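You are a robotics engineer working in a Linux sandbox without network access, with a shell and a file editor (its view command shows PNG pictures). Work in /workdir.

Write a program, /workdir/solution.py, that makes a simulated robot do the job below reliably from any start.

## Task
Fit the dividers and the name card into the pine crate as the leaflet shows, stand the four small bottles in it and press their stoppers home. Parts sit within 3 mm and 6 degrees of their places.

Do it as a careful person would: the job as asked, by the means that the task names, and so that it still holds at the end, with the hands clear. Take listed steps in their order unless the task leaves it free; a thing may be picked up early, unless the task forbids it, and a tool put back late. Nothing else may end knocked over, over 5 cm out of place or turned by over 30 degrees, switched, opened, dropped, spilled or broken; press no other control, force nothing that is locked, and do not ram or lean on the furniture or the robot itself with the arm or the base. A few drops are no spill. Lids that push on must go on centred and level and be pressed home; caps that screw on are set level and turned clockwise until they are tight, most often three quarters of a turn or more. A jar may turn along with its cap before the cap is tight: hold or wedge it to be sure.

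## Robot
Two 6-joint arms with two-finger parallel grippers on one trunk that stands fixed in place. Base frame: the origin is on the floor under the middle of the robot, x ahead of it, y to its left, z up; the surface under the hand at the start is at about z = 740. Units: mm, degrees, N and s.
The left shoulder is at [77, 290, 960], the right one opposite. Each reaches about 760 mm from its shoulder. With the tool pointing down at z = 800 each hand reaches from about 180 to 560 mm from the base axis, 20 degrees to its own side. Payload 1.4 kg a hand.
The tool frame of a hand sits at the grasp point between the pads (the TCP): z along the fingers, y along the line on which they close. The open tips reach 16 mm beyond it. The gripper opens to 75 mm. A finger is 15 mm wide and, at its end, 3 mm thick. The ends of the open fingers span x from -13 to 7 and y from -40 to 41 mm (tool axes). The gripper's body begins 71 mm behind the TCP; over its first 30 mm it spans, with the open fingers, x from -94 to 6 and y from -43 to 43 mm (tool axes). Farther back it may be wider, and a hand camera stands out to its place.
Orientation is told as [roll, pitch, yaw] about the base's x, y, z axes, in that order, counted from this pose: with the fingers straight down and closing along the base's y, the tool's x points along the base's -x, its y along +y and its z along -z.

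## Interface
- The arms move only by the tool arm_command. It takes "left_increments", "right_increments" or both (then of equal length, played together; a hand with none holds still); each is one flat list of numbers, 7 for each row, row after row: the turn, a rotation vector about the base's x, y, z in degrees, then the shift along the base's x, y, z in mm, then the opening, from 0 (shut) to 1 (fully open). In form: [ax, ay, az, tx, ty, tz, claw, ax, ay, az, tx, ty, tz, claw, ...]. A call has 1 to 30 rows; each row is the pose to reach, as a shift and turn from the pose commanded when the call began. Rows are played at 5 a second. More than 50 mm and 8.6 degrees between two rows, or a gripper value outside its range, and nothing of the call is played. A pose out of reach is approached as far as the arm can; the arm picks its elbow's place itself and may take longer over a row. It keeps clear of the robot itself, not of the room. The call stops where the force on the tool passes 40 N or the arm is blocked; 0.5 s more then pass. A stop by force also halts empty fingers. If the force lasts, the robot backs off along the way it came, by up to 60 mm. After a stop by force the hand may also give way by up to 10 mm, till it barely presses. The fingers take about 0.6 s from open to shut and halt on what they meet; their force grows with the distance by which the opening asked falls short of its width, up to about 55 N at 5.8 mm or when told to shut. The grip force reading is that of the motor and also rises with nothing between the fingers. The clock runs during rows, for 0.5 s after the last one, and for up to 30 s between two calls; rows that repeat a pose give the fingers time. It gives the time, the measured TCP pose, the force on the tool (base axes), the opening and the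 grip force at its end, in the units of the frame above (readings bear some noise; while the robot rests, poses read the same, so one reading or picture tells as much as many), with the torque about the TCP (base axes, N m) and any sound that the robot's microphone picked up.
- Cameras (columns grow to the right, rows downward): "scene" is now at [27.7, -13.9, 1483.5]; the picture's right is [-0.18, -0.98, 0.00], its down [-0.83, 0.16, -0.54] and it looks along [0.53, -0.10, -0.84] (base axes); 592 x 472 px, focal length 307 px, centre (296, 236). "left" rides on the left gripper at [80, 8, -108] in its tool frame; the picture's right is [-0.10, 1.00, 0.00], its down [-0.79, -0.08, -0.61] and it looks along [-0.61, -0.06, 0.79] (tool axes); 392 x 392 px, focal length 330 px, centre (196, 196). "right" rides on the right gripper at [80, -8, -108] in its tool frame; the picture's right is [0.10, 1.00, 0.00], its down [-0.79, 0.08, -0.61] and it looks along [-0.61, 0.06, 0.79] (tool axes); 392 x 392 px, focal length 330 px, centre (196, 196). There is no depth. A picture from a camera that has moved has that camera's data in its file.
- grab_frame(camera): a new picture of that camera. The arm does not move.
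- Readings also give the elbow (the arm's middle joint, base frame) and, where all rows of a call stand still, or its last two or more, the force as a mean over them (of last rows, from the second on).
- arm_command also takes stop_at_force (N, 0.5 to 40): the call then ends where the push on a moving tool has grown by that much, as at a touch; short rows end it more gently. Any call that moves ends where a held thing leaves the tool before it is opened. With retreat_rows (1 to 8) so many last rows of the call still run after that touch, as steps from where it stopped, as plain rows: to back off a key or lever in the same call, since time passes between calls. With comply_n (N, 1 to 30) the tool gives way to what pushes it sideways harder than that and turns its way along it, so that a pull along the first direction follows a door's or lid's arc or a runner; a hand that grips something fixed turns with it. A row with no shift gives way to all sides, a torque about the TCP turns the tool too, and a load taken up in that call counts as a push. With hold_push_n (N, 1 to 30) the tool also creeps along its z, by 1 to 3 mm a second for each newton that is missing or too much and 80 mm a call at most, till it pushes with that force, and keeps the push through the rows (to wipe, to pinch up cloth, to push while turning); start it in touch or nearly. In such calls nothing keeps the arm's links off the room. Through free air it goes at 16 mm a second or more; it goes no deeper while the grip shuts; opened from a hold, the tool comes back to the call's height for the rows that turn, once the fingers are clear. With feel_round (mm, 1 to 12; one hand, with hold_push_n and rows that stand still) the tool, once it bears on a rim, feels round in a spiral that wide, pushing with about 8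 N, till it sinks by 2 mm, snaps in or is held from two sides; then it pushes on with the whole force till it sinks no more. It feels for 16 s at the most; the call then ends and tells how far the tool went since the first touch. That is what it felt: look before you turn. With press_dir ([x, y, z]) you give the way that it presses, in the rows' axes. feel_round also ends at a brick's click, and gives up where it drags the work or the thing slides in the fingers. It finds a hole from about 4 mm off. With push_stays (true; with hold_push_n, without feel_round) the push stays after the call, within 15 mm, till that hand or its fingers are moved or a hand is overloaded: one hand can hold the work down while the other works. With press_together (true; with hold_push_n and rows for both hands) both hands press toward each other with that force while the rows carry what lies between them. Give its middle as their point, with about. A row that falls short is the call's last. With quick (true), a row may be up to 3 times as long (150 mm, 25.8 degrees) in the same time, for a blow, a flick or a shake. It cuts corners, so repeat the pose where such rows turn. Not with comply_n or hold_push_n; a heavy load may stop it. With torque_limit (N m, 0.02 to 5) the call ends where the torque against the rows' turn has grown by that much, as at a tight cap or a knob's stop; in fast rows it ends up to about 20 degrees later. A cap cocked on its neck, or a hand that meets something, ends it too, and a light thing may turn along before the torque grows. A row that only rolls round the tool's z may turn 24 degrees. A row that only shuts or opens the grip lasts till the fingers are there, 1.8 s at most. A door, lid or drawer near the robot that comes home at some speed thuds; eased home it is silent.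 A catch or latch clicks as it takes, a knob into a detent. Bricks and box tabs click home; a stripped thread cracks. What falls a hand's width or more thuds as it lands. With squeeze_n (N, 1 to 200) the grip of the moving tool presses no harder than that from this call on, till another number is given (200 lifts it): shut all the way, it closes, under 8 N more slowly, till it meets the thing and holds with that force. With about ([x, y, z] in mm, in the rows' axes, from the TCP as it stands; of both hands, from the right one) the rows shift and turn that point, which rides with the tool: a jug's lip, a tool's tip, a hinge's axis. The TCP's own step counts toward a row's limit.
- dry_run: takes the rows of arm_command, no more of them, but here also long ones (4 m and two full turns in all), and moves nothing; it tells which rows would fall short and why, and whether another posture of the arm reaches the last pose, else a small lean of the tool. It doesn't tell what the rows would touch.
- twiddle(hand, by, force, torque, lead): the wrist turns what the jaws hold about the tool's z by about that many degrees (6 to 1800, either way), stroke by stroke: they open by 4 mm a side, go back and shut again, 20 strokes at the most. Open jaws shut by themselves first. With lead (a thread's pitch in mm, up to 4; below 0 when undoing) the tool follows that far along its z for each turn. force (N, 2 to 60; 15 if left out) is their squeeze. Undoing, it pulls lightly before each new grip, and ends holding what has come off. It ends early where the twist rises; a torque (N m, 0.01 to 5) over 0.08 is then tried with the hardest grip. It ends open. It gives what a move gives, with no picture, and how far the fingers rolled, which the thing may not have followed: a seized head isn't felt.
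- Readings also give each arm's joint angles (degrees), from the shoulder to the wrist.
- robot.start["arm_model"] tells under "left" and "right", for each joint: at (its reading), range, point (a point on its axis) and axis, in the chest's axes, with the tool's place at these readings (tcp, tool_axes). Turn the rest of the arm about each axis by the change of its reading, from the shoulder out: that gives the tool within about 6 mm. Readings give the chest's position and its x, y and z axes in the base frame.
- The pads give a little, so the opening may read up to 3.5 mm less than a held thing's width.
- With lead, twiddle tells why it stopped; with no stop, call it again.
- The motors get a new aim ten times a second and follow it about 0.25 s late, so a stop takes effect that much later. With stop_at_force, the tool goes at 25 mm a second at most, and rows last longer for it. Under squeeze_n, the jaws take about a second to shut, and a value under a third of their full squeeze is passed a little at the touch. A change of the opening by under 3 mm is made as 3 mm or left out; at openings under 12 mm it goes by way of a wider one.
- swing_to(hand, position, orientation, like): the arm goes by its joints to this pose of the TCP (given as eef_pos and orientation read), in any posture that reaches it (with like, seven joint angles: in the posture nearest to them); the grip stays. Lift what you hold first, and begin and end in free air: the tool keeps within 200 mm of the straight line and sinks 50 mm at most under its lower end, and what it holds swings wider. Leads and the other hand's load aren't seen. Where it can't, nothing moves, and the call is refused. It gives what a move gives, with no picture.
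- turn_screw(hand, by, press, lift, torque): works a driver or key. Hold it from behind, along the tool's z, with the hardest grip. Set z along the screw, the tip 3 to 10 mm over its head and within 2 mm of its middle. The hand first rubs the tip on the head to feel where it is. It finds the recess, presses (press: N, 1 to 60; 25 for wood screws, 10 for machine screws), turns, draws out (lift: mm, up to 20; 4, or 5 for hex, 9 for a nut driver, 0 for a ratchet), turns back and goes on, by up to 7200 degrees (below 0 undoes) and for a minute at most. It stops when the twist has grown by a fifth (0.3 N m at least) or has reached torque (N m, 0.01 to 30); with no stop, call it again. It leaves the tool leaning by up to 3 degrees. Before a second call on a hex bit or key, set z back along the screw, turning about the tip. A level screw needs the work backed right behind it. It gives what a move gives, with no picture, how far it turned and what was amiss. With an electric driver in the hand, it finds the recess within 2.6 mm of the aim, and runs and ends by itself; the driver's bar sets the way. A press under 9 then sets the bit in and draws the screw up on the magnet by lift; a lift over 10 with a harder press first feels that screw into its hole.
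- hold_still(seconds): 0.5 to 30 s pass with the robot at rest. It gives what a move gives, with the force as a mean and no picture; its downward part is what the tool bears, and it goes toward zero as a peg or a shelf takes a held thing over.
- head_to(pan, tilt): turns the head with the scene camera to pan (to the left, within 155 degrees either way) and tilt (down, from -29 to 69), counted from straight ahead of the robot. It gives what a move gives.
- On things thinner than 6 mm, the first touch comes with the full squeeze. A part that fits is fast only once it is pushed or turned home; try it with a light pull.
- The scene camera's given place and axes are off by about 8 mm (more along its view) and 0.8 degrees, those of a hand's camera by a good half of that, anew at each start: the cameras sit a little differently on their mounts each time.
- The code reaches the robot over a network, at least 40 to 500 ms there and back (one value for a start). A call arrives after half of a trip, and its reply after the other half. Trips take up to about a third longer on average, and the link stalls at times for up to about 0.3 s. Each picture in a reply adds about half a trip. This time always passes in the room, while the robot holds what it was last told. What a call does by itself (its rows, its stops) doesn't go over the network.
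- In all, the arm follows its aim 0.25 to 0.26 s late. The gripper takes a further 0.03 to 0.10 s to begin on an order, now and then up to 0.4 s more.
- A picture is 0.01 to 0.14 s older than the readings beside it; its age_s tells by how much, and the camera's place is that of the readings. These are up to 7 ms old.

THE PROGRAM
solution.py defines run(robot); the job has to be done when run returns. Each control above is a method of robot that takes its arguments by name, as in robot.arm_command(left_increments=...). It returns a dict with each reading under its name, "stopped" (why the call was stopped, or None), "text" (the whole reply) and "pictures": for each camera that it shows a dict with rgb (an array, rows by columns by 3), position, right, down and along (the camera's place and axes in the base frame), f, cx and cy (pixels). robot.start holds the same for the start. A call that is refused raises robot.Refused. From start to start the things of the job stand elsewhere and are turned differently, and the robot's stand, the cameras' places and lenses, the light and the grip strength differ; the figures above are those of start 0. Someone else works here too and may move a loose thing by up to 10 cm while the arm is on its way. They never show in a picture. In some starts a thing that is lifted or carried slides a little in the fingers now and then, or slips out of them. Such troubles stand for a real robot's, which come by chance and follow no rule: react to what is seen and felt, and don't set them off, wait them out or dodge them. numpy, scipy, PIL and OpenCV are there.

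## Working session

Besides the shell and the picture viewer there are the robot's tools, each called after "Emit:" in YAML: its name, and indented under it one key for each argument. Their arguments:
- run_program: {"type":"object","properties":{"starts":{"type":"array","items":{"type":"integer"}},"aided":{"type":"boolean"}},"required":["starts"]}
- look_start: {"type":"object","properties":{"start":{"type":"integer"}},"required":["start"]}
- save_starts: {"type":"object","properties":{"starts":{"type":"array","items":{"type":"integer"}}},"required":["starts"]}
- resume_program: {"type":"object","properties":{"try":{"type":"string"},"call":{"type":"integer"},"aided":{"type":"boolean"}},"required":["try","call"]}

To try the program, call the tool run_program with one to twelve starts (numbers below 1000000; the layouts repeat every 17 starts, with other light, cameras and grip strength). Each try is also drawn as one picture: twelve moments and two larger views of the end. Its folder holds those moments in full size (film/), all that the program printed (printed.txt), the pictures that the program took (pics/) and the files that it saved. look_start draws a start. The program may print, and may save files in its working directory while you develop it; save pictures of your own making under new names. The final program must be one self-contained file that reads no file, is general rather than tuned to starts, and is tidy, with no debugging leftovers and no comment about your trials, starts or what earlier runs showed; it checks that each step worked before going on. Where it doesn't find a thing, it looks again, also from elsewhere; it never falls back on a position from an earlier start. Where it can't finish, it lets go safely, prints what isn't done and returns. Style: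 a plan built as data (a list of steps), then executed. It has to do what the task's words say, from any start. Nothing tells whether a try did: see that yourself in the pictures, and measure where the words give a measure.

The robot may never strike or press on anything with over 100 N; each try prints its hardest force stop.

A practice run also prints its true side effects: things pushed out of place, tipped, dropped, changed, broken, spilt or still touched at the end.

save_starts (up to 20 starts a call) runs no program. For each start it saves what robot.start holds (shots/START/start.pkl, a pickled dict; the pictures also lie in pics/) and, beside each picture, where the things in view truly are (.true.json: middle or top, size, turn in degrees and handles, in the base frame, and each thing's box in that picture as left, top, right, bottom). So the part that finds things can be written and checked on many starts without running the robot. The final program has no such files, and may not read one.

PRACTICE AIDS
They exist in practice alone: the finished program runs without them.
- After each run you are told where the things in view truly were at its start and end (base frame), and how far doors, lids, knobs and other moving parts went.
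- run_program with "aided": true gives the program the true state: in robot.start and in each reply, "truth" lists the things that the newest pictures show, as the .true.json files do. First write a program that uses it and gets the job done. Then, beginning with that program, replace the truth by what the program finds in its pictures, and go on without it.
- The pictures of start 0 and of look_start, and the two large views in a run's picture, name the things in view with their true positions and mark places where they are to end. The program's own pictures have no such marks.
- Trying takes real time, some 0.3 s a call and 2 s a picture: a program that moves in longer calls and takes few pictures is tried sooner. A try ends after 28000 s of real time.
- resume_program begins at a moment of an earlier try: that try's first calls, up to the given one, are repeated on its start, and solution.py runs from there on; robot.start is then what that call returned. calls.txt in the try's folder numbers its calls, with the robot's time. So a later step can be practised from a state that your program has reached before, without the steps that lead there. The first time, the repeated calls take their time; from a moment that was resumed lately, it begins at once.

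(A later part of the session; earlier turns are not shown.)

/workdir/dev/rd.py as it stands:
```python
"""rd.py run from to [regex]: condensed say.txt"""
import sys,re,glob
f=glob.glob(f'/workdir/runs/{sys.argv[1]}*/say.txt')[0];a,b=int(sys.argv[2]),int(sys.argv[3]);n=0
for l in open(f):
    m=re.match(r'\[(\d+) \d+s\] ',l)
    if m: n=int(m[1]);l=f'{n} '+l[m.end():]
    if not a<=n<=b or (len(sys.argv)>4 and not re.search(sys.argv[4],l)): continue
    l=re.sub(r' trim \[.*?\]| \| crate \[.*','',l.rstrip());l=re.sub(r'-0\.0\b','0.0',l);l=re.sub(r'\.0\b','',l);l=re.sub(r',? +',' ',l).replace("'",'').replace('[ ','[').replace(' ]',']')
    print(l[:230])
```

Emit:
run_program:
  starts: [86,87,100,94,88,90,92,96,97,98,101,99]
  aided: true

```text
start 86: the program ran to its end; ended at 1302 s after 592 calls; force stops 0; side effects: none; picture: runs/012_start86/film.png
truly, at the start (base frame, mm): long divider middle [515.0, 270.0, 786.0], turned -90.0 degrees; short divider middle [605.0, 270.0, 786.0], turned -90.0 degrees; name card middle [435.0, 270.0, 775.0], turned -90.0 degrees; small rhubarb wine bottle middle [609.0, -189.0, 844.0], turned 137.0 degrees; small rhubarb wine bottle middle [407.0, 69.0, 844.0], turned 144.0 degrees; small rhubarb wine bottle middle [590.0, -269.0, 844.0], turned 85.0 degrees; small rhubarb wine bottle middle [646.0, 8.0, 844.0], turned 74.0 degrees; cork stopper middle [403.0, -395.0, 755.0], turned 65.0 degrees; cork stopper middle [421.0, -330.0, 764.0], turned -16.0 degrees; cork stopper middle [386.0, -158.0, 764.0], turned 135.0 degrees; cork stopper middle [496.0, -97.0, 764.0], turned -138.0 degrees
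truly, at the end (base frame, mm): long divider middle [535.0, 40.0, 794.0], turned -90.0 degrees; short divider middle [536.0, 40.0, 794.0], turned 0.0 degrees; name card middle [466.0, 40.0, 820.0], turned -90.0 degrees; small rhubarb wine bottle middle [505.0, 76.0, 852.0], turned -174.0 degrees; small rhubarb wine bottle middle [567.0, 6.0, 852.0], turned 133.0 degrees; small rhubarb wine bottle middle [505.0, 5.0, 852.0], turned 115.0 degrees; small rhubarb wine bottle middle [565.0, 74.0, 852.0], turned 77.0 degrees; cork stopper middle [505.0, 5.0, 945.0], turned 145.0 degrees; cork stopper middle [505.0, 76.0, 945.0], turned 5.0 degrees; cork stopper middle [567.0, 6.0, 945.0], turned 164.0 degrees; cork stopper middle [565.0, 74.0, 945.0], turned -165.0 degrees
The crate is complete.
calls 593 sim 1302.2 real 1770 cpu 70

start 87: the program ran to its end; ended at 1296 s after 574 calls; force stops 0; side effects: none; picture: runs/012_start87/film.png
truly, at the start (base frame, mm): long divider middle [515.0, 370.0, 786.0], turned -90.0 degrees; short divider middle [605.0, 370.0, 786.0], turned -90.0 degrees; name card middle [435.0, 370.0, 775.0], turned -90.0 degrees; small rhubarb wine bottle middle [508.0, -92.0, 844.0], turned 90.0 degrees; small rhubarb wine bottle middle [391.0, -381.0, 765.0], turned 178.0 degrees; small rhubarb wine bottle middle [579.0, -184.0, 844.0], turned -111.0 degrees; small rhubarb wine bottle middle [600.0, -100.0, 844.0], turned -77.0 degrees; cork stopper middle [662.0, 16.0, 764.0], turned -36.0 degrees; cork stopper middle [482.0, -294.0, 755.0], turned -111.0 degrees; cork stopper middle [591.0, -24.0, 764.0], turned -87.0 degrees; cork stopper middle [533.0, -301.0, 755.0], turned -102.0 degrees; pine bottle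 crate middle [530.0, 140.0, 784.0], turned -90.0 degrees; green work board middle [535.0, 140.0, 752.0], turned -90.0 degrees
truly, at the end (base frame, mm): long divider middle [536.0, 140.0, 794.0], turned 90.0 degrees; short divider middle [535.0, 140.0, 794.0], turned 180.0 degrees; name card middle [465.0, 140.0, 820.0], turned -90.0 degrees; small rhubarb wine bottle middle [567.0, 174.0, 852.0], turned 120.0 degrees; small rhubarb wine bottle middle [507.0, 106.0, 852.0], turned 7.0 degrees; small rhubarb wine bottle middle [506.0, 175.0, 852.0], turned -81.0 degrees; small rhubarb wine bottle middle [567.0, 106.0, 852.0], turned -29.0 degrees; cork stopper middle [567.0, 106.0, 945.0], turned -54.0 degrees; cork stopper middle [507.0, 106.0, 945.0], turned -69.0 degrees; cork stopper middle [567.0, 174.0, 945.0], turned -86.0 degrees; cork stopper middle [506.0, 175.0, 945.0], turned -64.0 degrees
The crate is complete.
calls 575 sim 1296.4 real 1815 cpu 77

start 100: the program ran to its end; ended at 1596 s after 686 calls; force stops 0; side effects: none; picture: runs/012_start100/film.png
truly, at the start (base frame, mm): long divider middle [515.0, 370.0, 786.0], turned -90.0 degrees; short divider middle [605.0, 370.0, 786.0], turned -90.0 degrees; name card middle [435.0, 370.0, 775.0], turned -90.0 degrees; small rhubarb wine bottle middle [485.0, 23.0, 844.0], turned 11.0 degrees; small rhubarb wine bottle middle [398.0, -230.0, 844.0], turned 131.0 degrees; small rhubarb wine bottle middle [659.0, 128.0, 844.0], turned 147.0 degrees; small rhubarb wine bottle middle [623.0, -236.0, 844.0], turned -166.0 degrees; cork stopper middle [616.0, -3.0, 764.0], turned -74.0 degrees; cork stopper middle [419.0, -46.0, 764.0], turned 21.0 degrees;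 cork stopper middle [399.0, 37.0, 764.0], turned 150.0 degrees; cork stopper middle [518.0, -81.0, 764.0], turned -47.0 degrees; pine bottle crate middle [530.0, 140.0, 784.0], turned -90.0 degrees; green work board middle [535.0, 140.0, 752.0], turned -90.0 degrees
truly, at the end (base frame, mm): long divider middle [535.0, 140.0, 794.0], turned 90.0 degrees; short divider middle [535.0, 140.0, 794.0], turned 180.0 degrees; name card middle [465.0, 140.0, 820.0], turned -90.0 degrees; small rhubarb wine bottle middle [566.0, 173.0, 852.0], turned 29.0 degrees; small rhubarb wine bottle middle [506.0, 175.0, 852.0], turned -169.0 degrees; small rhubarb wine bottle middle [565.0, 105.0, 852.0], turned 147.0 degrees; small rhubarb wine bottle middle [504.0, 106.0, 852.0], turned -136.0 degrees; cork stopper middle [504.0, 106.0, 945.0], turned -95.0 degrees; cork stopper middle [565.0, 105.0, 945.0], turned 41.0 degrees; cork stopper middle [566.0, 173.0, 945.0], turned -180.0 degrees; cork stopper middle [506.0, 175.0, 945.0], turned -25.0 degrees
The crate is complete.
calls 687 sim 1595.9 real 2080 cpu 77

start 94: the program ran to its end; ended at 2296 s after 845 calls; force stops 0; side effects: none; picture: runs/012_start94/film.png
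truly, at the start (base frame, mm): long divider middle [415.0, 270.0, 786.0], turned -90.0 degrees; short divider middle [505.0, 270.0, 786.0], turned -90.0 degrees; name card middle [335.0, 270.0, 775.0], turned -90.0 degrees; small rhubarb wine bottle middle [291.0, -310.0, 844.0], turned -89.0 degrees; small rhubarb wine bottle middle [278.0, 27.0, 844.0], turned -29.0 degrees; small rhubarb wine bottle middle [490.0, -482.0, 765.0], turned 179.0 degrees; small rhubarb wine bottle middle [491.0, -285.0, 844.0], turned 111.0 degrees; cork stopper middle [533.0, -14.0, 764.0], turned -117.0 degrees; cork stopper middle [322.0, -132.0, 764.0], turned 18.0 degrees; cork stopper middle [482.0, -103.0, 764.0], turned -72.0 degrees; cork stopper middle [271.0, -379.0, 755.0], turned 113.0 degrees; pine bottle crate middle [430.0, 40.0, 784.0], turned -90.0 degrees; green work board middle [435.0, 40.0, 752.0], turned -90.0 degrees
truly, at the end (base frame, mm): long divider middle [436.0, 40.0, 794.0], turned -90.0 degrees; short divider middle [436.0, 40.0, 794.0], turned 0.0 degrees; name card middle [365.0, 41.0, 820.0], turned -90.0 degrees; small rhubarb wine bottle middle [465.0, 5.0, 852.0], turned -48.0 degrees; small rhubarb wine bottle middle [468.0, 75.0, 852.0], turned 22.0 degrees; small rhubarb wine bottle middle [407.0, 6.0, 852.0], turned -50.0 degrees; small rhubarb wine bottle middle [407.0, 74.0, 852.0], turned 161.0 degrees; cork stopper middle [468.0, 75.0, 945.0], turned -145.0 degrees; cork stopper middle [465.0, 5.0, 945.0], turned 38.0 degrees; cork stopper middle [460.0, -164.0, 764.0], turned -17.0 degrees; cork stopper middle [407.0, 74.0, 945.0], turned 132.0 degrees
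Trouble in 'put in the stopper of the front left bottle': the stopper is not where it was seen
Trouble in 'put in the stopper of the front right bottle': found no part that could be brought there
Trouble in 'put in the stopper of the front right bottle': found no part that could be brought there
Trouble in 'put in the stopper of the front right bottle': found no part that could be brought there
Trouble in 'put in the stopper of the front right bottle': found no part that could be brought there
Trouble in 'put in the stopper of the front right bottle': found no part that could be brought there
Trouble in 'put in the stopper of the front right bottle': found no part that could be brought there
Trouble in 'put in the stopper of the front right bottle': found no part that could be brought there
Trouble in 'put in the stopper of the front right bottle': found no part that could be brought there
Not done: put in the stopper of the front right bottle; press home the stopper of the front right bottle; look over the bottles
calls 846 sim 2295.4 real 2815 cpu 309

start 88: the program ran to its end; ended at 2136 s after 825 calls; force stops 0; side effects: none; picture: runs/012_start88/film.png
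truly, at the start (base frame, mm): long divider middle [415.0, 370.0, 786.0], turned -90.0 degrees; short divider middle [505.0, 370.0, 786.0], turned -90.0 degrees; name card middle [335.0, 370.0, 775.0], turned -90.0 degrees; small rhubarb wine bottle middle [342.0, -130.0, 844.0], turned -165.0 degrees; small rhubarb wine bottle middle [509.0, -178.0, 844.0], turned -161.0 degrees; small rhubarb wine bottle middle [305.0, -255.0, 844.0], turned -112.0 degrees; small rhubarb wine bottle middle [519.0, 2.0, 844.0], turned 130.0 degrees; cork stopper middle [319.0, 95.0, 764.0], turned -6.0 degrees; cork stopper middle [466.0, -278.0, 755.0], turned 41.0 degrees; cork stopper middle [373.0, 7.0, 764.0], turned -83.0 degrees; cork stopper middle [294.0, 44.0, 764.0], turned 109.0 degrees; pine bottle crate middle [430.0, 140.0, 784.0], turned -90.0 degrees; green work board middle [435.0, 140.0, 752.0], turned -90.0 degrees
truly, at the end (base frame, mm): long divider middle [436.0, 140.0, 794.0], turned 90.0 degrees; short divider middle [436.0, 140.0, 794.0], turned 180.0 degrees; name card middle [366.0, 140.0, 820.0], turned -90.0 degrees; small rhubarb wine bottle middle [466.0, 105.0, 852.0], turned -145.0 degrees; small rhubarb wine bottle middle [405.0, 174.0, 852.0], turned -128.0 degrees; small rhubarb wine bottle middle [405.0, 106.0, 852.0], turned -1.0 degrees; small rhubarb wine bottle middle [466.0, 175.0, 852.0], turned 141.0 degrees; cork stopper middle [405.0, 174.0, 945.0], turned -58.0 degrees; cork stopper middle [405.0, 106.0, 945.0], turned 21.0 degrees; cork stopper middle [466.0, 105.0, 945.0], turned -102.0 degrees; cork stopper middle [466.0, 175.0, 945.0], turned 140.0 degrees
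The crate is complete.
calls 826 sim 2135.5 real 2972 cpu 97

start 90: the program ran to its end; ended at 846 s after 363 calls; force stops 0; side effects: none; picture: runs/012_start90/film.png
truly, at the start (base frame, mm): long divider middle [415.0, 320.0, 786.0], turned -90.0 degrees; short divider middle [505.0, 320.0, 786.0], turned -90.0 degrees; name card middle [335.0, 320.0, 775.0], turned -90.0 degrees; small rhubarb wine bottle middle [298.0, -294.0, 844.0], turned -5.0 degrees; small rhubarb wine bottle middle [498.0, -345.0, 835.0], turned -175.0 degrees; small rhubarb wine bottle middle [562.0, 98.0, 844.0], turned 95.0 degrees; small rhubarb wine bottle middle [397.0, -79.0, 844.0], turned 17.0 degrees; cork stopper middle [436.0, -142.0, 764.0], turned 176.0 degrees; cork stopper middle [286.0, -184.0, 764.0], turned 87.0 degrees; cork stopper middle [300.0, -47.0, 764.0], turned 94.0 degrees; cork stopper middle [552.0, -227.0, 764.0], turned -49.0 degrees; pine bottle crate middle [430.0, 90.0, 784.0], turned -90.0 degrees; green work board middle [435.0, 90.0, 752.0], turned -90.0 degrees
truly, at the end (base frame, mm): long divider middle [435.0, 90.0, 794.0], turned 90.0 degrees; short divider middle [435.0, 90.0, 794.0], turned 0.0 degrees; name card middle [365.0, 90.0, 820.0], turned -91.0 degrees; small rhubarb wine bottle middle [298.0, -294.0, 844.0], turned -4.0 degrees; small rhubarb wine bottle middle [498.0, -345.0, 835.0], turned -175.0 degrees; small rhubarb wine bottle middle [466.0, 54.0, 852.0], turned 66.0 degrees; small rhubarb wine bottle middle [467.0, 123.0, 852.0], turned 48.0 degrees; cork stopper middle [436.0, -142.0, 764.0], turned 176.0 degrees; cork stopper middle [286.0, -184.0, 764.0], turned 87.0 degrees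; cork stopper middle [300.0, -47.0, 764.0], turned 95.0 degrees; cork stopper middle [552.0, -227.0, 764.0], turned -49.0 degrees
Trouble in 'stand the front left bottle in the crate': the fingers missed the bottle
Trouble in 'stand the front left bottle in the crate': the bottle is not where it was seen
Trouble in 'stand the front left bottle in the crate': the bottle is not where it was seen
Trouble in 'stand the front left bottle in the crate': the bottle is not where it was seen
Trouble in 'stand the front left bottle in the crate': the bottle is not where it was seen
Trouble in 'stand the front left bottle in the crate': the bottle is not where it was seen
Trouble in 'stand the front left bottle in the crate': the bottle is not where it was seen
Trouble in 'stand the front left bottle in the crate': the bottle is not where it was seen
Not done: stand the front left bottle in the crate; stand the front right bottle in the crate; put in the stopper of the back left bottle; press home the stopper of the back left bottle; put in the stopper of the back right bottle; press home the stopper of the back right bottle; put in the stopper of the front left bottle; press home the stopper of the front left bottle; put in the stopper of the front right bottle; press home the stopper of the front right bottle; look over the bottles; clear the hands
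calls 364 sim 845.5 real 1159 cpu 59

start 92: the program ran to its end; ended at 1223 s after 514 calls; force stops 0; side effects: none; picture: runs/012_start92/film.png
truly, at the start (base frame, mm): long divider middle [465.0, 320.0, 786.0], turned -90.0 degrees; short divider middle [555.0, 320.0, 786.0], turned -90.0 degrees; name card middle [385.0, 320.0, 775.0], turned -90.0 degrees; small rhubarb wine bottle middle [531.0, -180.0, 844.0], turned -86.0 degrees; small rhubarb wine bottle middle [507.0, -298.0, 844.0], turned 49.0 degrees; small rhubarb wine bottle middle [342.0, -9.0, 844.0], turned 157.0 degrees; small rhubarb wine bottle middle [352.0, -258.0, 844.0], turned -30.0 degrees; cork stopper middle [575.0, -75.0, 764.0], turned 104.0 degrees; cork stopper middle [339.0, -137.0, 764.0], turned -103.0 degrees; cork stopper middle [436.0, -305.0, 764.0], turned 81.0 degrees; cork stopper middle [353.0, -80.0, 764.0], turned 45.0 degrees; pine bottle crate middle [480.0, 90.0, 784.0], turned -90.0 degrees; green work board middle [485.0, 90.0, 752.0], turned -90.0 degrees
truly, at the end (base frame, mm): long divider middle [486.0, 91.0, 794.0], turned 90.0 degrees; short divider middle [485.0, 90.0, 794.0], turned 180.0 degrees; name card middle [415.0, 91.0, 820.0], turned -90.0 degrees; small rhubarb wine bottle middle [515.0, 57.0, 852.0], turned -46.0 degrees; small rhubarb wine bottle middle [456.0, 57.0, 852.0], turned 89.0 degrees; small rhubarb wine bottle middle [516.0, 126.0, 852.0], turned -126.0 degrees; small rhubarb wine bottle middle [455.0, 125.0, 852.0], turned 43.0 degrees; cork stopper middle [513.0, -16.0, 764.0], turned 45.0 degrees; cork stopper middle [515.0, 57.0, 945.0], turned -74.0 degrees; cork stopper middle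 [436.0, -305.0, 764.0], turned 81.0 degrees; cork stopper middle [516.0, 126.0, 945.0], turned 104.0 degrees
Trouble in 'put in the stopper of the front left bottle': the stopper is not where it was seen
Trouble in 'put in the stopper of the front left bottle': found no part that could be brought there
Trouble in 'put in the stopper of the front left bottle': found no part that could be brought there
Trouble in 'put in the stopper of the front left bottle': found no part that could be brought there
Trouble in 'put in the stopper of the front left bottle': found no part that could be brought there
Trouble in 'put in the stopper of the front left bottle': found no part that could be brought there
Trouble in 'put in the stopper of the front left bottle': found no part that could be brought there
Trouble in 'put in the stopper of the front left bottle': found no part that could be brought there
Not done: put in the stopper of the front left bottle; press home the stopper of the front left bottle; put in the stopper of the front right bottle; press home the stopper of the front right bottle; look over the bottles
calls 515 sim 1199.3 real 1564 cpu 94

start 96: the program ran to its end; ended at 939 s after 407 calls; force stops 0; side effects: none; picture: runs/012_start96/film.png
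truly, at the start (base frame, mm): long divider middle [415.0, 420.0, 786.0], turned -90.0 degrees; short divider middle [505.0, 420.0, 786.0], turned -90.0 degrees; name card middle [335.0, 420.0, 775.0], turned -90.0 degrees; small rhubarb wine bottle middle [326.0, 64.0, 844.0], turned 36.0 degrees; small rhubarb wine bottle middle [482.0, 41.0, 844.0], turned 140.0 degrees; small rhubarb wine bottle middle [527.0, -146.0, 844.0], turned 34.0 degrees; small rhubarb wine bottle middle [379.0, -51.0, 844.0], turned 174.0 degrees; cork stopper middle [277.0, -85.0, 764.0], turned -71.0 degrees; cork stopper middle [309.0, -194.0, 764.0], turned -47.0 degrees; cork stopper middle [315.0, 181.0, 764.0], turned 85.0 degrees; cork stopper middle [457.0, -241.0, 755.0], turned 163.0 degrees; pine bottle crate middle [430.0, 190.0, 784.0], turned -90.0 degrees; green work board middle [435.0, 190.0, 752.0], turned -90.0 degrees
truly, at the end (base frame, mm): long divider middle [436.0, 190.0, 794.0], turned 90.0 degrees; short divider middle [436.0, 190.0, 794.0], turned -180.0 degrees; name card middle [364.0, 190.0, 820.0], turned -90.0 degrees; small rhubarb wine bottle middle [466.0, 224.0, 852.0], turned 66.0 degrees; small rhubarb wine bottle middle [466.0, 156.0, 852.0], turned 120.0 degrees; small rhubarb wine bottle middle [406.0, 154.0, 852.0], turned 93.0 degrees; small rhubarb wine bottle middle [406.0, 224.0, 852.0], turned -137.0 degrees; cork stopper middle [277.0, -85.0, 764.0], turned -71.0 degrees; cork stopper middle [309.0, -194.0, 764.0], turned -47.0 degrees; cork stopper middle [315.0, 181.0, 764.0], turned 85.0 degrees; cork stopper middle [430.0, -3.0, 764.0], turned 143.0 degrees
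Trouble in 'put in the stopper of the back left bottle': the fingers missed the stopper
Trouble in 'put in the stopper of the back left bottle': the fingers missed the stopper
Trouble in 'put in the stopper of the back left bottle': the stopper is not where it was seen
Trouble in 'put in the stopper of the back left bottle': the stopper is not where it was seen
Trouble in 'put in the stopper of the back left bottle': the stopper is not where it was seen
Trouble in 'put in the stopper of the back left bottle': the stopper is not where it was seen
Trouble in 'put in the stopper of the back left bottle': the stopper is not where it was seen
Trouble in 'put in the stopper of the back left bottle': the stopper is not where it was seen
Not done: put in the stopper of the back left bottle; press home the stopper of the back left bottle; put in the stopper of the back right bottle; press home the stopper of the back right bottle; put in the stopper of the front left bottle; press home the stopper of the front left bottle; put in the stopper of the front right bottle; press home the stopper of the front right bottle; look over the bottles; clear the hands
calls 408 sim 938.9 real 1227 cpu 79

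start 97: the program ran to its end; ended at 1141 s after 537 calls; force stops 0; side effects: none; picture: runs/012_start97/film.png
truly, at the start (base frame, mm): long divider middle [465.0, 370.0, 786.0], turned -90.0 degrees; short divider middle [555.0, 370.0, 786.0], turned -90.0 degrees; name card middle [385.0, 370.0, 775.0], turned -90.0 degrees; small rhubarb wine bottle middle [479.0, -74.0, 844.0], turned -177.0 degrees; small rhubarb wine bottle middle [542.0, -207.0, 844.0], turned -50.0 degrees; small rhubarb wine bottle middle [573.0, 11.0, 844.0], turned -69.0 degrees; small rhubarb wine bottle middle [602.0, 96.0, 844.0], turned -171.0 degrees; cork stopper middle [358.0, -117.0, 764.0], turned 140.0 degrees; cork stopper middle [518.0, -300.0, 755.0], turned -176.0 degrees; cork stopper middle [357.0, 107.0, 764.0], turned -115.0 degrees; cork stopper middle [413.0, -294.0, 755.0], turned 126.0 degrees; pine bottle crate middle [480.0, 140.0, 784.0], turned -90.0 degrees; green work board middle [485.0, 140.0, 752.0], turned -90.0 degrees
truly, at the end (base frame, mm): long divider middle [486.0, 140.0, 794.0], turned 90.0 degrees; short divider middle [485.0, 141.0, 794.0], turned 180.0 degrees; name card middle [415.0, 141.0, 820.0], turned -90.0 degrees; small rhubarb wine bottle middle [516.0, 174.0, 852.0], turned -149.0 degrees; small rhubarb wine bottle middle [453.0, 105.0, 852.0], turned -31.0 degrees; small rhubarb wine bottle middle [457.0, 175.0, 852.0], turned -59.0 degrees; small rhubarb wine bottle middle [515.0, 105.0, 852.0], turned 128.0 degrees; cork stopper middle [515.0, 105.0, 945.0], turned 172.0 degrees; cork stopper middle [453.0, 105.0, 945.0], turned -154.0 degrees; cork stopper middle [516.0, 174.0, 945.0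], turned -135.0 degrees; cork stopper middle [457.0, 175.0, 945.0], turned -174.0 degrees
Trouble in 'stand the front right bottle in the crate': the right arm was stopped: stopped in row 13 (right hand): the held thing left the tool; the commanded pose is now the measured one
Trouble in 'stand the front right bottle in the crate': the right arm was stopped: stopped in row 9 (right hand): the held thing left the tool; the commanded pose is now the measured one
The crate is complete.
calls 538 sim 1140.5 real 1553 cpu 75

start 98: the program ran to its end; ended at 1084 s after 463 calls; force stops 0; side effects: none; picture: runs/012_start98/film.png
truly, at the start (base frame, mm): long divider middle [465.0, 270.0, 786.0], turned -90.0 degrees; short divider middle [555.0, 270.0, 786.0], turned -90.0 degrees; name card middle [385.0, 270.0, 775.0], turned -90.0 degrees; small rhubarb wine bottle middle [349.0, 56.0, 844.0], turned -77.0 degrees; small rhubarb wine bottle middle [620.0, -92.0, 844.0], turned 150.0 degrees; small rhubarb wine bottle middle [524.0, -196.0, 844.0], turned 89.0 degrees; small rhubarb wine bottle middle [600.0, -266.0, 844.0], turned 127.0 degrees; cork stopper middle [400.0, -399.0, 755.0], turned -81.0 degrees; cork stopper middle [380.0, -89.0, 764.0], turned 174.0 degrees; cork stopper middle [341.0, -177.0, 764.0], turned -64.0 degrees; cork stopper middle [332.0, -277.0, 764.0], turned -45.0 degrees
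truly, at the end (base frame, mm): long divider middle [486.0, 40.0, 794.0], turned -90.0 degrees; short divider middle [485.0, 40.0, 794.0], turned 0.0 degrees; name card middle [415.0, 40.0, 820.0], turned -90.0 degrees; small rhubarb wine bottle middle [515.0, 74.0, 852.0], turned -87.0 degrees; small rhubarb wine bottle middle [455.0, 73.0, 852.0], turned 167.0 degrees; small rhubarb wine bottle middle [516.0, 7.0, 852.0], turned 119.0 degrees; small rhubarb wine bottle middle [456.0, 7.0, 852.0], turned 169.0 degrees; cork stopper middle [400.0, -399.0, 755.0], turned -81.0 degrees; cork stopper middle [515.0, 74.0, 945.0], turned -167.0 degrees; cork stopper middle [391.0, -229.0, 762.0], turned 27.0 degrees; cork stopper middle [332.0, -277.0, 764.0], turned -45.0 degrees
Trouble in 'stand the front left bottle in the crate': the right arm was stopped: stopped in row 11 (right hand): the held thing left the tool; the commanded pose is now the measured one
Trouble in 'stand the front right bottle in the crate': the right arm was stopped: stopped in row 10 (right hand): the held thing left the tool; the commanded pose is now the measured one
Trouble in 'put in the stopper of the back right bottle': the stopper is not where it was seen
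Trouble in 'put in the stopper of the back right bottle': the fingers missed the stopper
Trouble in 'put in the stopper of the back right bottle': the stopper is not where it was seen
Trouble in 'put in the stopper of the back right bottle': the stopper is not where it was seen
Trouble in 'put in the stopper of the back right bottle': the stopper is not where it was seen
Trouble in 'put in the stopper of the back right bottle': the stopper is not where it was seen
Trouble in 'put in the stopper of the back right bottle': the fingers missed the stopper
Trouble in 'put in the stopper of the back right bottle': the fingers missed the stopper
Not done: put in the stopper of the back right bottle; press home the stopper of the back right bottle; put in the stopper of the front left bottle; press home the stopper of the front left bottle; put in the stopper of the front right bottle; press home the stopper of the front right bottle; look over the bottles; clear the hands
calls 464 sim 1084.3 real 1400 cpu 87

start 101: the program ran to its end; ended at 1113 s after 496 calls; force stops 0; side effects: none; picture: runs/012_start101/film.png
truly, at the start (base frame, mm): long divider middle [415.0, 320.0, 786.0], turned -90.0 degrees; short divider middle [505.0, 320.0, 786.0], turned -90.0 degrees; name card middle [335.0, 320.0, 775.0], turned -90.0 degrees; small rhubarb wine bottle middle [286.0, -100.0, 844.0], turned -68.0 degrees; small rhubarb wine bottle middle [474.0, -430.0, 765.0], turned -177.0 degrees; small rhubarb wine bottle middle [277.0, 75.0, 844.0], turned 41.0 degrees; small rhubarb wine bottle middle [476.0, -218.0, 844.0], turned 142.0 degrees; cork stopper middle [389.0, -135.0, 764.0], turned 119.0 degrees; cork stopper middle [392.0,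 -306.0, 764.0], turned -38.0 degrees; cork stopper middle [282.0, -175.0, 764.0], turned -97.0 degrees; cork stopper middle [321.0, -346.0, 755.0], turned -95.0 degrees; pine bottle crate middle [430.0, 90.0, 784.0], turned -90.0 degrees; green work board middle [435.0, 90.0, 752.0], turned -90.0 degrees
truly, at the end (base frame, mm): long divider middle [436.0, 90.0, 794.0], turned 90.0 degrees; short divider middle [435.0, 89.0, 794.0], turned 180.0 degrees; name card middle [365.0, 90.0, 820.0], turned -90.0 degrees; small rhubarb wine bottle middle [465.0, 56.0, 852.0], turned -77.0 degrees; small rhubarb wine bottle middle [407.0, 56.0, 852.0], turned 53.0 degrees; small rhubarb wine bottle middle [466.0, 125.0, 852.0], turned 82.0 degrees; small rhubarb wine bottle middle [406.0, 125.0, 852.0], turned 162.0 degrees; cork stopper middle [466.0, 125.0, 945.0], turned 150.0 degrees; cork stopper middle [407.0, 56.0, 945.0], turned 171.0 degrees; cork stopper middle [465.0, 56.0, 945.0], turned -46.0 degrees; cork stopper middle [406.0, 125.0, 945.0], turned 4.0 degrees
The crate is complete.
calls 497 sim 1113.0 real 1480 cpu 72

start 99: the program ran to its end; ended at 1637 s after 636 calls; force stops 0; side effects: none; picture: runs/012_start99/film.png
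truly, at the start (base frame, mm): long divider middle [515.0, 220.0, 786.0], turned -90.0 degrees; name card middle [435.0, 220.0, 775.0], turned -90.0 degrees; small rhubarb wine bottle middle [381.0, -319.0, 844.0], turned 103.0 degrees; small rhubarb wine bottle middle [409.0, -446.0, 835.0], turned 153.0 degrees; small rhubarb wine bottle middle [662.0, -118.0, 844.0], turned -88.0 degrees; small rhubarb wine bottle middle [654.0, -252.0, 844.0], turned 8.0 degrees; cork stopper middle [380.0, -253.0, 764.0], turned 126.0 degrees; cork stopper middle [585.0, -288.0, 764.0], turned 39.0 degrees; cork stopper middle [485.0, -242.0, 764.0], turned -37.0 degrees; cork stopper middle [455.0, -149.0, 764.0], turned 130.0 degrees; pine bottle crate middle [530.0, -10.0, 784.0], turned -90.0 degrees; green work board middle [535.0, -10.0, 752.0], turned -90.0 degrees
truly, at the end (base frame, mm): long divider middle [536.0, -11.0, 794.0], turned -90.0 degrees; short divider middle [536.0, -10.0, 794.0], turned 0.0 degrees; name card middle [466.0, -10.0, 820.0], turned -90.0 degrees; small rhubarb wine bottle middle [565.0, -45.0, 852.0], turned 144.0 degrees; small rhubarb wine bottle middle [507.0, -45.0, 852.0], turned -156.0 degrees; small rhubarb wine bottle middle [567.0, 23.0, 852.0], turned -78.0 degrees; small rhubarb wine bottle middle [505.0, 24.0, 852.0], turned 38.0 degrees; cork stopper middle [565.0, -45.0, 945.0], turned 147.0 degrees; cork stopper middle [507.0, -45.0, 945.0], turned 70.0 degrees; cork stopper middle [505.0, 24.0, 945.0], turned -5.0 degrees; cork stopper middle [567.0, 23.0, 945.0], turned 140.0 degrees
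The crate is complete.
calls 637 sim 1636.4 real 2137 cpu 72
```

```bash
cd /workdir; python3 dev/rd.py 012_start90 0 400 | grep -B22 -A26 'missed' | grep -v 'aim\|pass lag' | cut -c1-210 | head -70
```

```text
288 gauge [bottle] n [[113]] sup [0.76] x [[-0.6 0.2 0 -1.2 -1 0.4]]
288 truth bottle [29. -33. 103.] tilt 0 yaw 66 | err [-1.2 0. 0.3] lean 0.7 yaw -0.4
290 gauge [bottle] n [[107 80]] sup [0.62] x [[-0.3 0.1 0 0.5 -2 -1.4]]
290 truth bottle [29. -33. 103.] tilt 0 yaw 66 | err [-0.5 -1.5 -1.1] lean 1.1 yaw -0.4
292 closed 26.7 lag [0.47 -0.63 1.92] off [0.09 0.1 -0.11 1.82 -0.47 1.26]
293 lifted 26.7 [1.22 0.54 0.6]
294 gauge [bottle] n [[89]] sup [0.75] x [[-0.3 -0.5 0.1 0.3 -0.2 -0.6]]
294 truth bottle [29. -33. 109.] tilt 0 yaw 66 | err [0.9 0.2 0.] lean 1.2 yaw -60.4
298 hover [0.44 -0.24 -0.19]
299 land lag [1.91 -1.1 2.53]
300 release lag [1.81 -0.1 1.48]
303 look left 226 0.67 [-245. 90. 178.]
308 gauge [bottle bottle crate] n [[118 115 0] [25 111 0] [136 123 0]] sup [0.8 0.8 0.99] x [[0.1 -0.3 0.2 -0.2 -0.8 -0.4] [0.1 0 0 -0.1 -0.1 -0.2] [0 0 0 0 0 0] [0 0 0 -1.3 2 -0.1] [0 0 0 -0.1 0.4 0]]
308 truth bottle [31. -36. 103.] tilt 0 yaw 66 | err [0.2 0.1 -0.1] lean 0 yaw -0.4
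308 truth bottle [32. 33. 103.] tilt 0 yaw 48 | err [-1.8 1.3 -0.1] lean 0.2 yaw -0.4
308 ===== stand the front left bottle in the crate
308 plan bottle [291. -295. 844.] 0 right tilt 45 [-2. 0. 180.] lean 0 score 34 direct
311 gauge [bottle] n [[99]] sup [0.85] x [[0.1 -0.2 0 -0.7 -3 2.9]]
311 truth bottle [-137. -384. 95.] tilt 0 yaw -4 | err [2.2 -4.9 2.5] lean 0 yaw -0.4
316 gauge [bottle] n [[99 84]] sup [0.79] x [[0 -0.1 0 -0.2 0.4 0.2]]
316 truth bottle [-137. -384. 95.] tilt 0 yaw -4 | err [1.8 -4.6 2.7] lean 0.1 yaw -0.4
321 closed 0 lag [-24.13 -0.09 48.71] off [0.27 -1.26 0.4 13.46 0.22 54.58]
321 TROUBLE the fingers missed the bottle
321 ===== stand the front left bottle in the crate
326 survey None [(array([291. -296. 749.]) 0 0.96) (array([492. -343. 740.]) 0 0.91)]
326 survey None [(array([278. -184. 749.]) 0 1) (array([428. -141. 748.]) 0 1) (array([291. -48. 749.]) 0 1) (array([544. -226. 749.]) 0 0.96) (array([215. -326. 740.]) 0 0.59) (array([460. -309. 750.]) 0 0.59)
326 plan bottle [290. -298. 847.] 0 right tilt 40 [-2. 0. 180.] lean 0 score 35 direct
329 gauge [bottle] n [[0]] sup [0.] x [[0 0 0 0 0 0]]
329 truth bottle [-137. -384. 95.] tilt 0 yaw -4 | err [1.8 -4.6 2.7] lean 0.1 yaw -0.4
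329 TROUBLE the bottle is not where it was seen
329 ===== stand the front left bottle in the crate
332 survey None [(array([291. -296. 749.]) 0 0.96) (array([492. -343. 740.]) 0 0.92)]
332 survey None [(array([278. -184. 749.]) 0 1) (array([428. -141. 748.]) 0 1) (array([291. -48. 749.]) 0 1) (array([544. -225. 749.]) 0 0.96) (array([216. -326. 740.]) 0 0.59)]
332 plan bottle [291. -296. 844.] 0 right tilt 40 [-2. 0. 180.] lean 0 score 35 direct
334 gauge [bottle] n [[0]] sup [0.] x [[0 0 0 0 0 0]]
334 truth bottle [-137. -384. 95.] tilt 0 yaw -4 | err [3.3 -2.2 -0.5] lean 0.3 yaw -0.4
334 TROUBLE the bottle is not where it was seen
334 ===== stand the front left bottle in the crate
337 survey None [(array([291. -296. 749.]) 0 0.97) (array([492. -343. 740.]) 0 0.93)]
337 survey None [(array([278. -184. 749.]) 0 1) (array([428. -141. 748.]) 0 1) (array([291. -48. 749.]) 0 1) (array([544. -225. 749.]) 0 0.96) (array([216. -327. 740.]) 0 0.63)]
337 plan bottle [291. -296. 844.] 0 right tilt 40 [-2. 0. 180.] lean 0 score 35 direct
339 gauge [bottle] n [[0]] sup [0.] x [[0 0 0 0 0 0]]
339 truth bottle [-137. -384. 95.] tilt 0 yaw -4 | err [3.2 -2.2 -0.5] lean 0.3 yaw -0.4
339 TROUBLE the bottle is not where it was seen
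339 ===== stand the front left bottle in the crate
342 survey None [(array([290. -296. 749.]) 0 0.97) (array([492. -343. 740.]) 0 0.93)]
342 survey None [(array([278. -184. 749.]) 0 1) (array([428. -141. 748.]) 0 1) (array([291. -48. 749.]) 0 1) (array([544. -226. 749.]) 0 0.96) (array([211. -339. 740.]) 0 0.6) (array([200. 49. 740.]) 0 0.57)]
342 plan bottle [291. -295. 844.] 0 right tilt 40 [-2. 0. 180.] lean 0 score 35 direct
344 gauge [bottle] n [[0]] sup [0.] x [[0 0 0 0 0 0]]
```

```bash
cd /workdir; ls; ls dev | head -80; wc -l dev/src/* 2>/dev/null || wc -l src/*
```

```text
build.py
dev
k0.py
pics
runs
shots
solution.py
src
start0
tab.py
v
__pycache__
ba.py
cal.pkl
crop.py
ed.py
ev.py
fing.pkl
fing.py
fit0.py
harness.py
kin.py
km.py
km2.py
km3.py
mock.py
mock0.py
off.py
ortho.py
ov.py
prog.py
rd.py
safe.py
sheet.py
src_010
src_011
state.py
t1.py
t10.py
t11.py
t12.py
t13.py
t14.py
t15.py
t16.py
t17.py
t18.py
t19.py
t2.py
t20.py
t21.py
t22.py
t23.py
t24.py
t25.py
t26.py
t27.py
t28.py
t29.py
t3.py
t30.py
t31.py
t32.py
t33.py
t34.py
t35.py
t36.py
t37.py
t38.py
t39.py
t4.py
t40.py
t41.py
t5.py
t6.py
t7.py
t8.py
t9.py
views.pkl
x_data.py
x_try.py
   158 src/a_geometry.py
   168 src/b_shapes.py
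   166 src/c_arm.py
   204 src/d_vision.py
   161 src/e1_room.py
   181 src/e2_finding.py
   145 src/f_rig.py
   113 src/g_grasps.py
   237 src/h_survey.py
   468 src/i_job.py
    84 src/j_plan.py
  2085 total
```

```bash
cd /workdir; cat dev/rd.py; cat dev/ev.py; cat dev/t33.py; cat dev/off.py
```

```text
"""rd.py run from to [regex]: condensed say.txt"""
import sys,re,glob
f=glob.glob(f'/workdir/runs/{sys.argv[1]}*/say.txt')[0];a,b=int(sys.argv[2]),int(sys.argv[3]);n=0
for l in open(f):
    m=re.match(r'\[(\d+) \d+s\] ',l)
    if m: n=int(m[1]);l=f'{n} '+l[m.end():]
    if not a<=n<=b or (len(sys.argv)>4 and not re.search(sys.argv[4],l)): continue
    l=re.sub(r' trim \[.*?\]| \| crate \[.*','',l.rstrip());l=re.sub(r'-0\.0\b','0.0',l);l=re.sub(r'\.0\b','',l);l=re.sub(r',? +',' ',l).replace("'",'').replace('[ ','[').replace(' ]',']')
    print(l[:230])
"""offline re-run of saved gauge calls, against the truth"""
from off import *
import prog,os,re
_c={}
def getlog(run):
    if _c.get('run')!=run: _c.update(run=run,log=log_of(run))
    return _c['log']
def base_of(run):
    return int(os.path.basename(sorted(glob.glob(f'/workdir/runs/{run}/st/*_step.pkl'))[0])[:3]) if getlog(run)[0][2].get('time_s',0)>1 else 0
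def state(run,tag):
    log=getlog(run);f=glob.glob(f'/workdir/runs/{run}/st/{tag}*.pkl')[0]
    return load_state(f,lambda i:log[i[0]][2]['pictures'][i[1]] if i else None)
def tags(run,kind='gauge'): return sorted((os.path.basename(f)[:-4] for f in glob.glob(f'/workdir/runs/{run}/st/*_{kind}.pkl')),key=lambda t:int(t.split('_')[0]))
def origin(run):
    if _c.get('o',(None,))[0]!=run:
        _c['o']=(run,next(np.array(t['centre'])+(5,0,-35) for n,k,o in getlog(run) for t in o.get('truth') or [] if 'bottle crate' in t['name']))
    return _c['o'][1]
def truth_at(run,n):
    log=getlog(run);T=[];n-=base_of(run)
    while log[n][0]=='grab_frame': T+=[t for t in log[n][2]['truth'] if 'centre' in t];n-=1
    return T
def middle(job,thing):
    top=max(s.pose[2,3]+s.half[2] for s in thing.shape.solids)
    return apply(inverse(job.crate.pose)@thing.pose,[(0,0,top/2)])[0]
def error(run,n,job,thing):
    key={'bottle':'wine bottle'}.get(thing.name,thing.name);m=middle(job,thing);o=origin(run)
    T=[t for t in truth_at(run,n) if key in t['name']]
    if not T: return None,None
    t=min(T,key=lambda t:norm(t['centre']-o-m))
    return (m-(t['centre']-o),t) if norm(t['centre']-o-m)<25 else (None,None)
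if __name__=='__main__':
  for run in sys.argv[2:]:
    line='';last=None
    for tag in tags(run):
        job,views,subjects,reach,hands=state(run,tag);n=int(tag.split('_')[0]);th=list(subjects)[0]
        if not hands or not re.search(sys.argv[1],th.name): continue
        if last is not None and n-last>15 and th in [a.held for a in job.arms]: line+='\n'
        last=n;ok=job.gauge(views,subjects,reach,hands);e,t=error(run,n,job,th)
        line+=f' {n}'+('' if ok else '!')+(':?' if e is None else ':(%.1f %.1f %.1f)'%tuple(e))+('' if e is None or th.name!='stopper' or th in [a.held for a in job.arms] else 'z%d'%t['centre'][2])
    print(run,'\n'+line)
from ev import *
run,side,a,b=sys.argv[1],sys.argv[2],int(sys.argv[3]),int(sys.argv[4])
log=getlog(run);arm=Arm(side,log[0][2]);aim=arm.aim
for i,(n,k,o) in enumerate(log[:b+1]):
    if n=='arm_command' and side+'_increments' in k:
        r=np.reshape(k[side+'_increments'],(-1,7));rows=np.array([moved(aim,x[:6]) for x in r]);aim=rows[-1];arm.read(o)
        if o['stopped']: aim=arm.reading
        if i>=a:
            q=joint_angles(arm.base,rows)
            print(i,len(r),'cmd',q[-1].round(1),'got-cmd',(arm.angles-q[-1]).round(1),'true-mine',(np.array(o[side+'_joint angles'])-arm.angles*(1,1,1,1,1,1)).round(1) if 0 else '',o[side+'_joint angles'],'minelbow',q[:,2].min().round(1),o['stopped'] or '')
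            if len(sys.argv)>5: print(o['text'][:600])
# offline access to logged runs
import sys,pickle,glob,time
sys.path.insert(0,'/workdir/dev')
from prog import *
import prog
np.set_printoptions(precision=2,suppress=True,linewidth=200)
def log_of(name):
    if isinstance(name,int): name=f'00[78]_start{name}'
    f=open(glob.glob(f'/workdir/runs/{name}/log.pkl')[0],'rb');log=[pickle.load(f)]
    if isinstance(log[0],list): return log[0]
    while True:
        try: log.append(pickle.load(f))
        except Exception: return log
class Still:
    """a robot that only hands out logged pictures"""
    Refused=RuntimeError
    def __init__(s,log): s.start=log[0][2];s.cur=None
    def grab_frame(s,camera): return s.cur
def replay(name):
    """gives rig, and list of (index, camera, view)"""
    log=log_of(name);rob=Still(log);rig=Rig(rob);views=[];truth={}
    for i,(n,k,o) in enumerate(log):
        if 'left_eef_pos' in o: [a.read(o) for a in rig.arms]
        for t in o.get('truth') or []:
            if 'centre' in t: truth[t['name'],tuple(t['centre'])]=t
        if n=='grab_frame':
            rob.cur=o;c=k['camera']
            v=rig.overview() if c=='scene' else rig.view(rig.arms[c=='right'])
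            v.index=i;v.cam=c;v.raw=o['pictures'][c];views.append(v)
    return rig,views,list(truth.values())
def truth_things(truth):
    for t in truth:
        if t['name']=='long divider': B=np.array(t['centre'][:2])+[20,-230]
    board=shift(*B,749);things=[Thing('crate',CRATE,board.copy())]
    for n,s,xy in RACKS: things.append(Thing(n,s,board@shift(*xy)))
    for t in truth:
        c=t.get('centre')
        if 'wine bottle' in t['name']: things.append(Thing('bottle',BOTTLE,shift(*c)@spin('x',90*(t['tilt']>45))@shift(z=-95),3))
        if 'stopper' in t['name']: things.append(Thing('stopper',STOPPER,shift(*c)@spin('x',t['tilt'])@shift(z=-15.5),3))
    return board,things
def image(v,sc=2):
    return cv2.resize(np.clip(v.rgb-12,0,255).astype(np.uint8),None,fx=sc,fy=sc,interpolation=cv2.INTER_CUBIC)
def mark(im,v,shape,pose,camera=None,col=(0,255,255),screens=None):
    camera=v.pose if camera is None else camera;sc=im.shape[0]/v.rgb.shape[0]
    T=inverse(camera)@pose;o=shape.outline(place_of(inverse(T)))
    P=o.points
    S=Solids((screens or [])+[Solid(pose@s.pose,s.half,s.round) for s in shape.opaque])
    keep=~S.hide(place_of(camera),apply(pose,P+.3*unit(o.outward)))
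    for u in v.pixels(apply(T,P[keep]))*sc:
        if abs(u).max()<1e4: cv2.circle(im,(int(u[0]*8-4),int(u[1]*8-4)),5,col,-1,cv2.LINE_AA,3)
    return im
def around(im,v,point,half,camera=None):
    camera=v.pose if camera is None else camera;sc=im.shape[0]/v.rgb.shape[0]
    u=v.pixels(apply(inverse(camera),[point]))[0]*sc
    return cv2.getRectSubPix(im,(2*half,2*half),(float(round(u[0]))+.5,float(round(u[1]))+.5))
def show(ims,cols,name='s'):
    h=max(i.shape[0] for i in ims);w=max(i.shape[1] for i in ims)
    W=np.zeros((h*((len(ims)+cols-1)//cols),w*cols,3),np.uint8)
    for k,i in enumerate(ims): W[(k//cols)*h:(k//cols)*h+i.shape[0],(k%cols)*w:(k%cols)*w+i.shape[1]]=i
    cv2.imwrite(f'/workdir/v/{name}.png',W[...,::-1])
def label(im,text):
    im=np.ascontiguousarray(im);cv2.putText(im,str(text),(3,14),0,.5,(255,255,0),1,cv2.LINE_AA);return im
SH={'crate':CRATE,'long divider':LONG_DIVIDER,'short divider':SHORT_DIVIDER,'name card':CARD,'bottle':BOTTLE,'stopper':STOPPER}
def cal(s):
    rig,V,board,T=pickle.load(open(f'/tmp/cal{s}.pkl','rb'))
    for v in V: w=View(v.raw,v.pose);v.rgb,v.tints,v.picture=w.rgb,w.tints,v.raw
    rig.room.things=things=[Thing(n,SH[n],p) for n,p in T]
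    return rig,V,board,things
def jac(base,q):
    F=joint_frames(base,q);J=np.zeros((6,6))
    for k,(_,n) in enumerate(LINKS):
        a=F[k][:3,'xyz'.index(n)];J[:3,k]=a;J[3:,k]=np.cross(a,place_of(F[6])-place_of(F[k]))/1000
    return J
def commands(log):
    """(index, side, commanded angles, read angles, joint torques from the wrench, reply)"""
    A={h:Arm(h,log[0][2]) for h in ('left','right')};out=[]
    for i,(n,k,o) in enumerate(log):
        if n!='arm_command': continue
        for h,a in A.items():
            if h+'_increments' in k:
                r=np.reshape(k[h+'_increments'],(-1,7));a.aim=moved(a.aim,r[-1,:6]);a.read(o)
                if o['stopped']: a.aim=a.reading;continue
                tau=jac(a.base,a.angles).T@np.r_[o[h+'_wrist_torque'],o[h+'_wrist_force']]
                out.append((i,h,joint_angles(a.base,a.aim),a.angles,tau,o))
    return out
```

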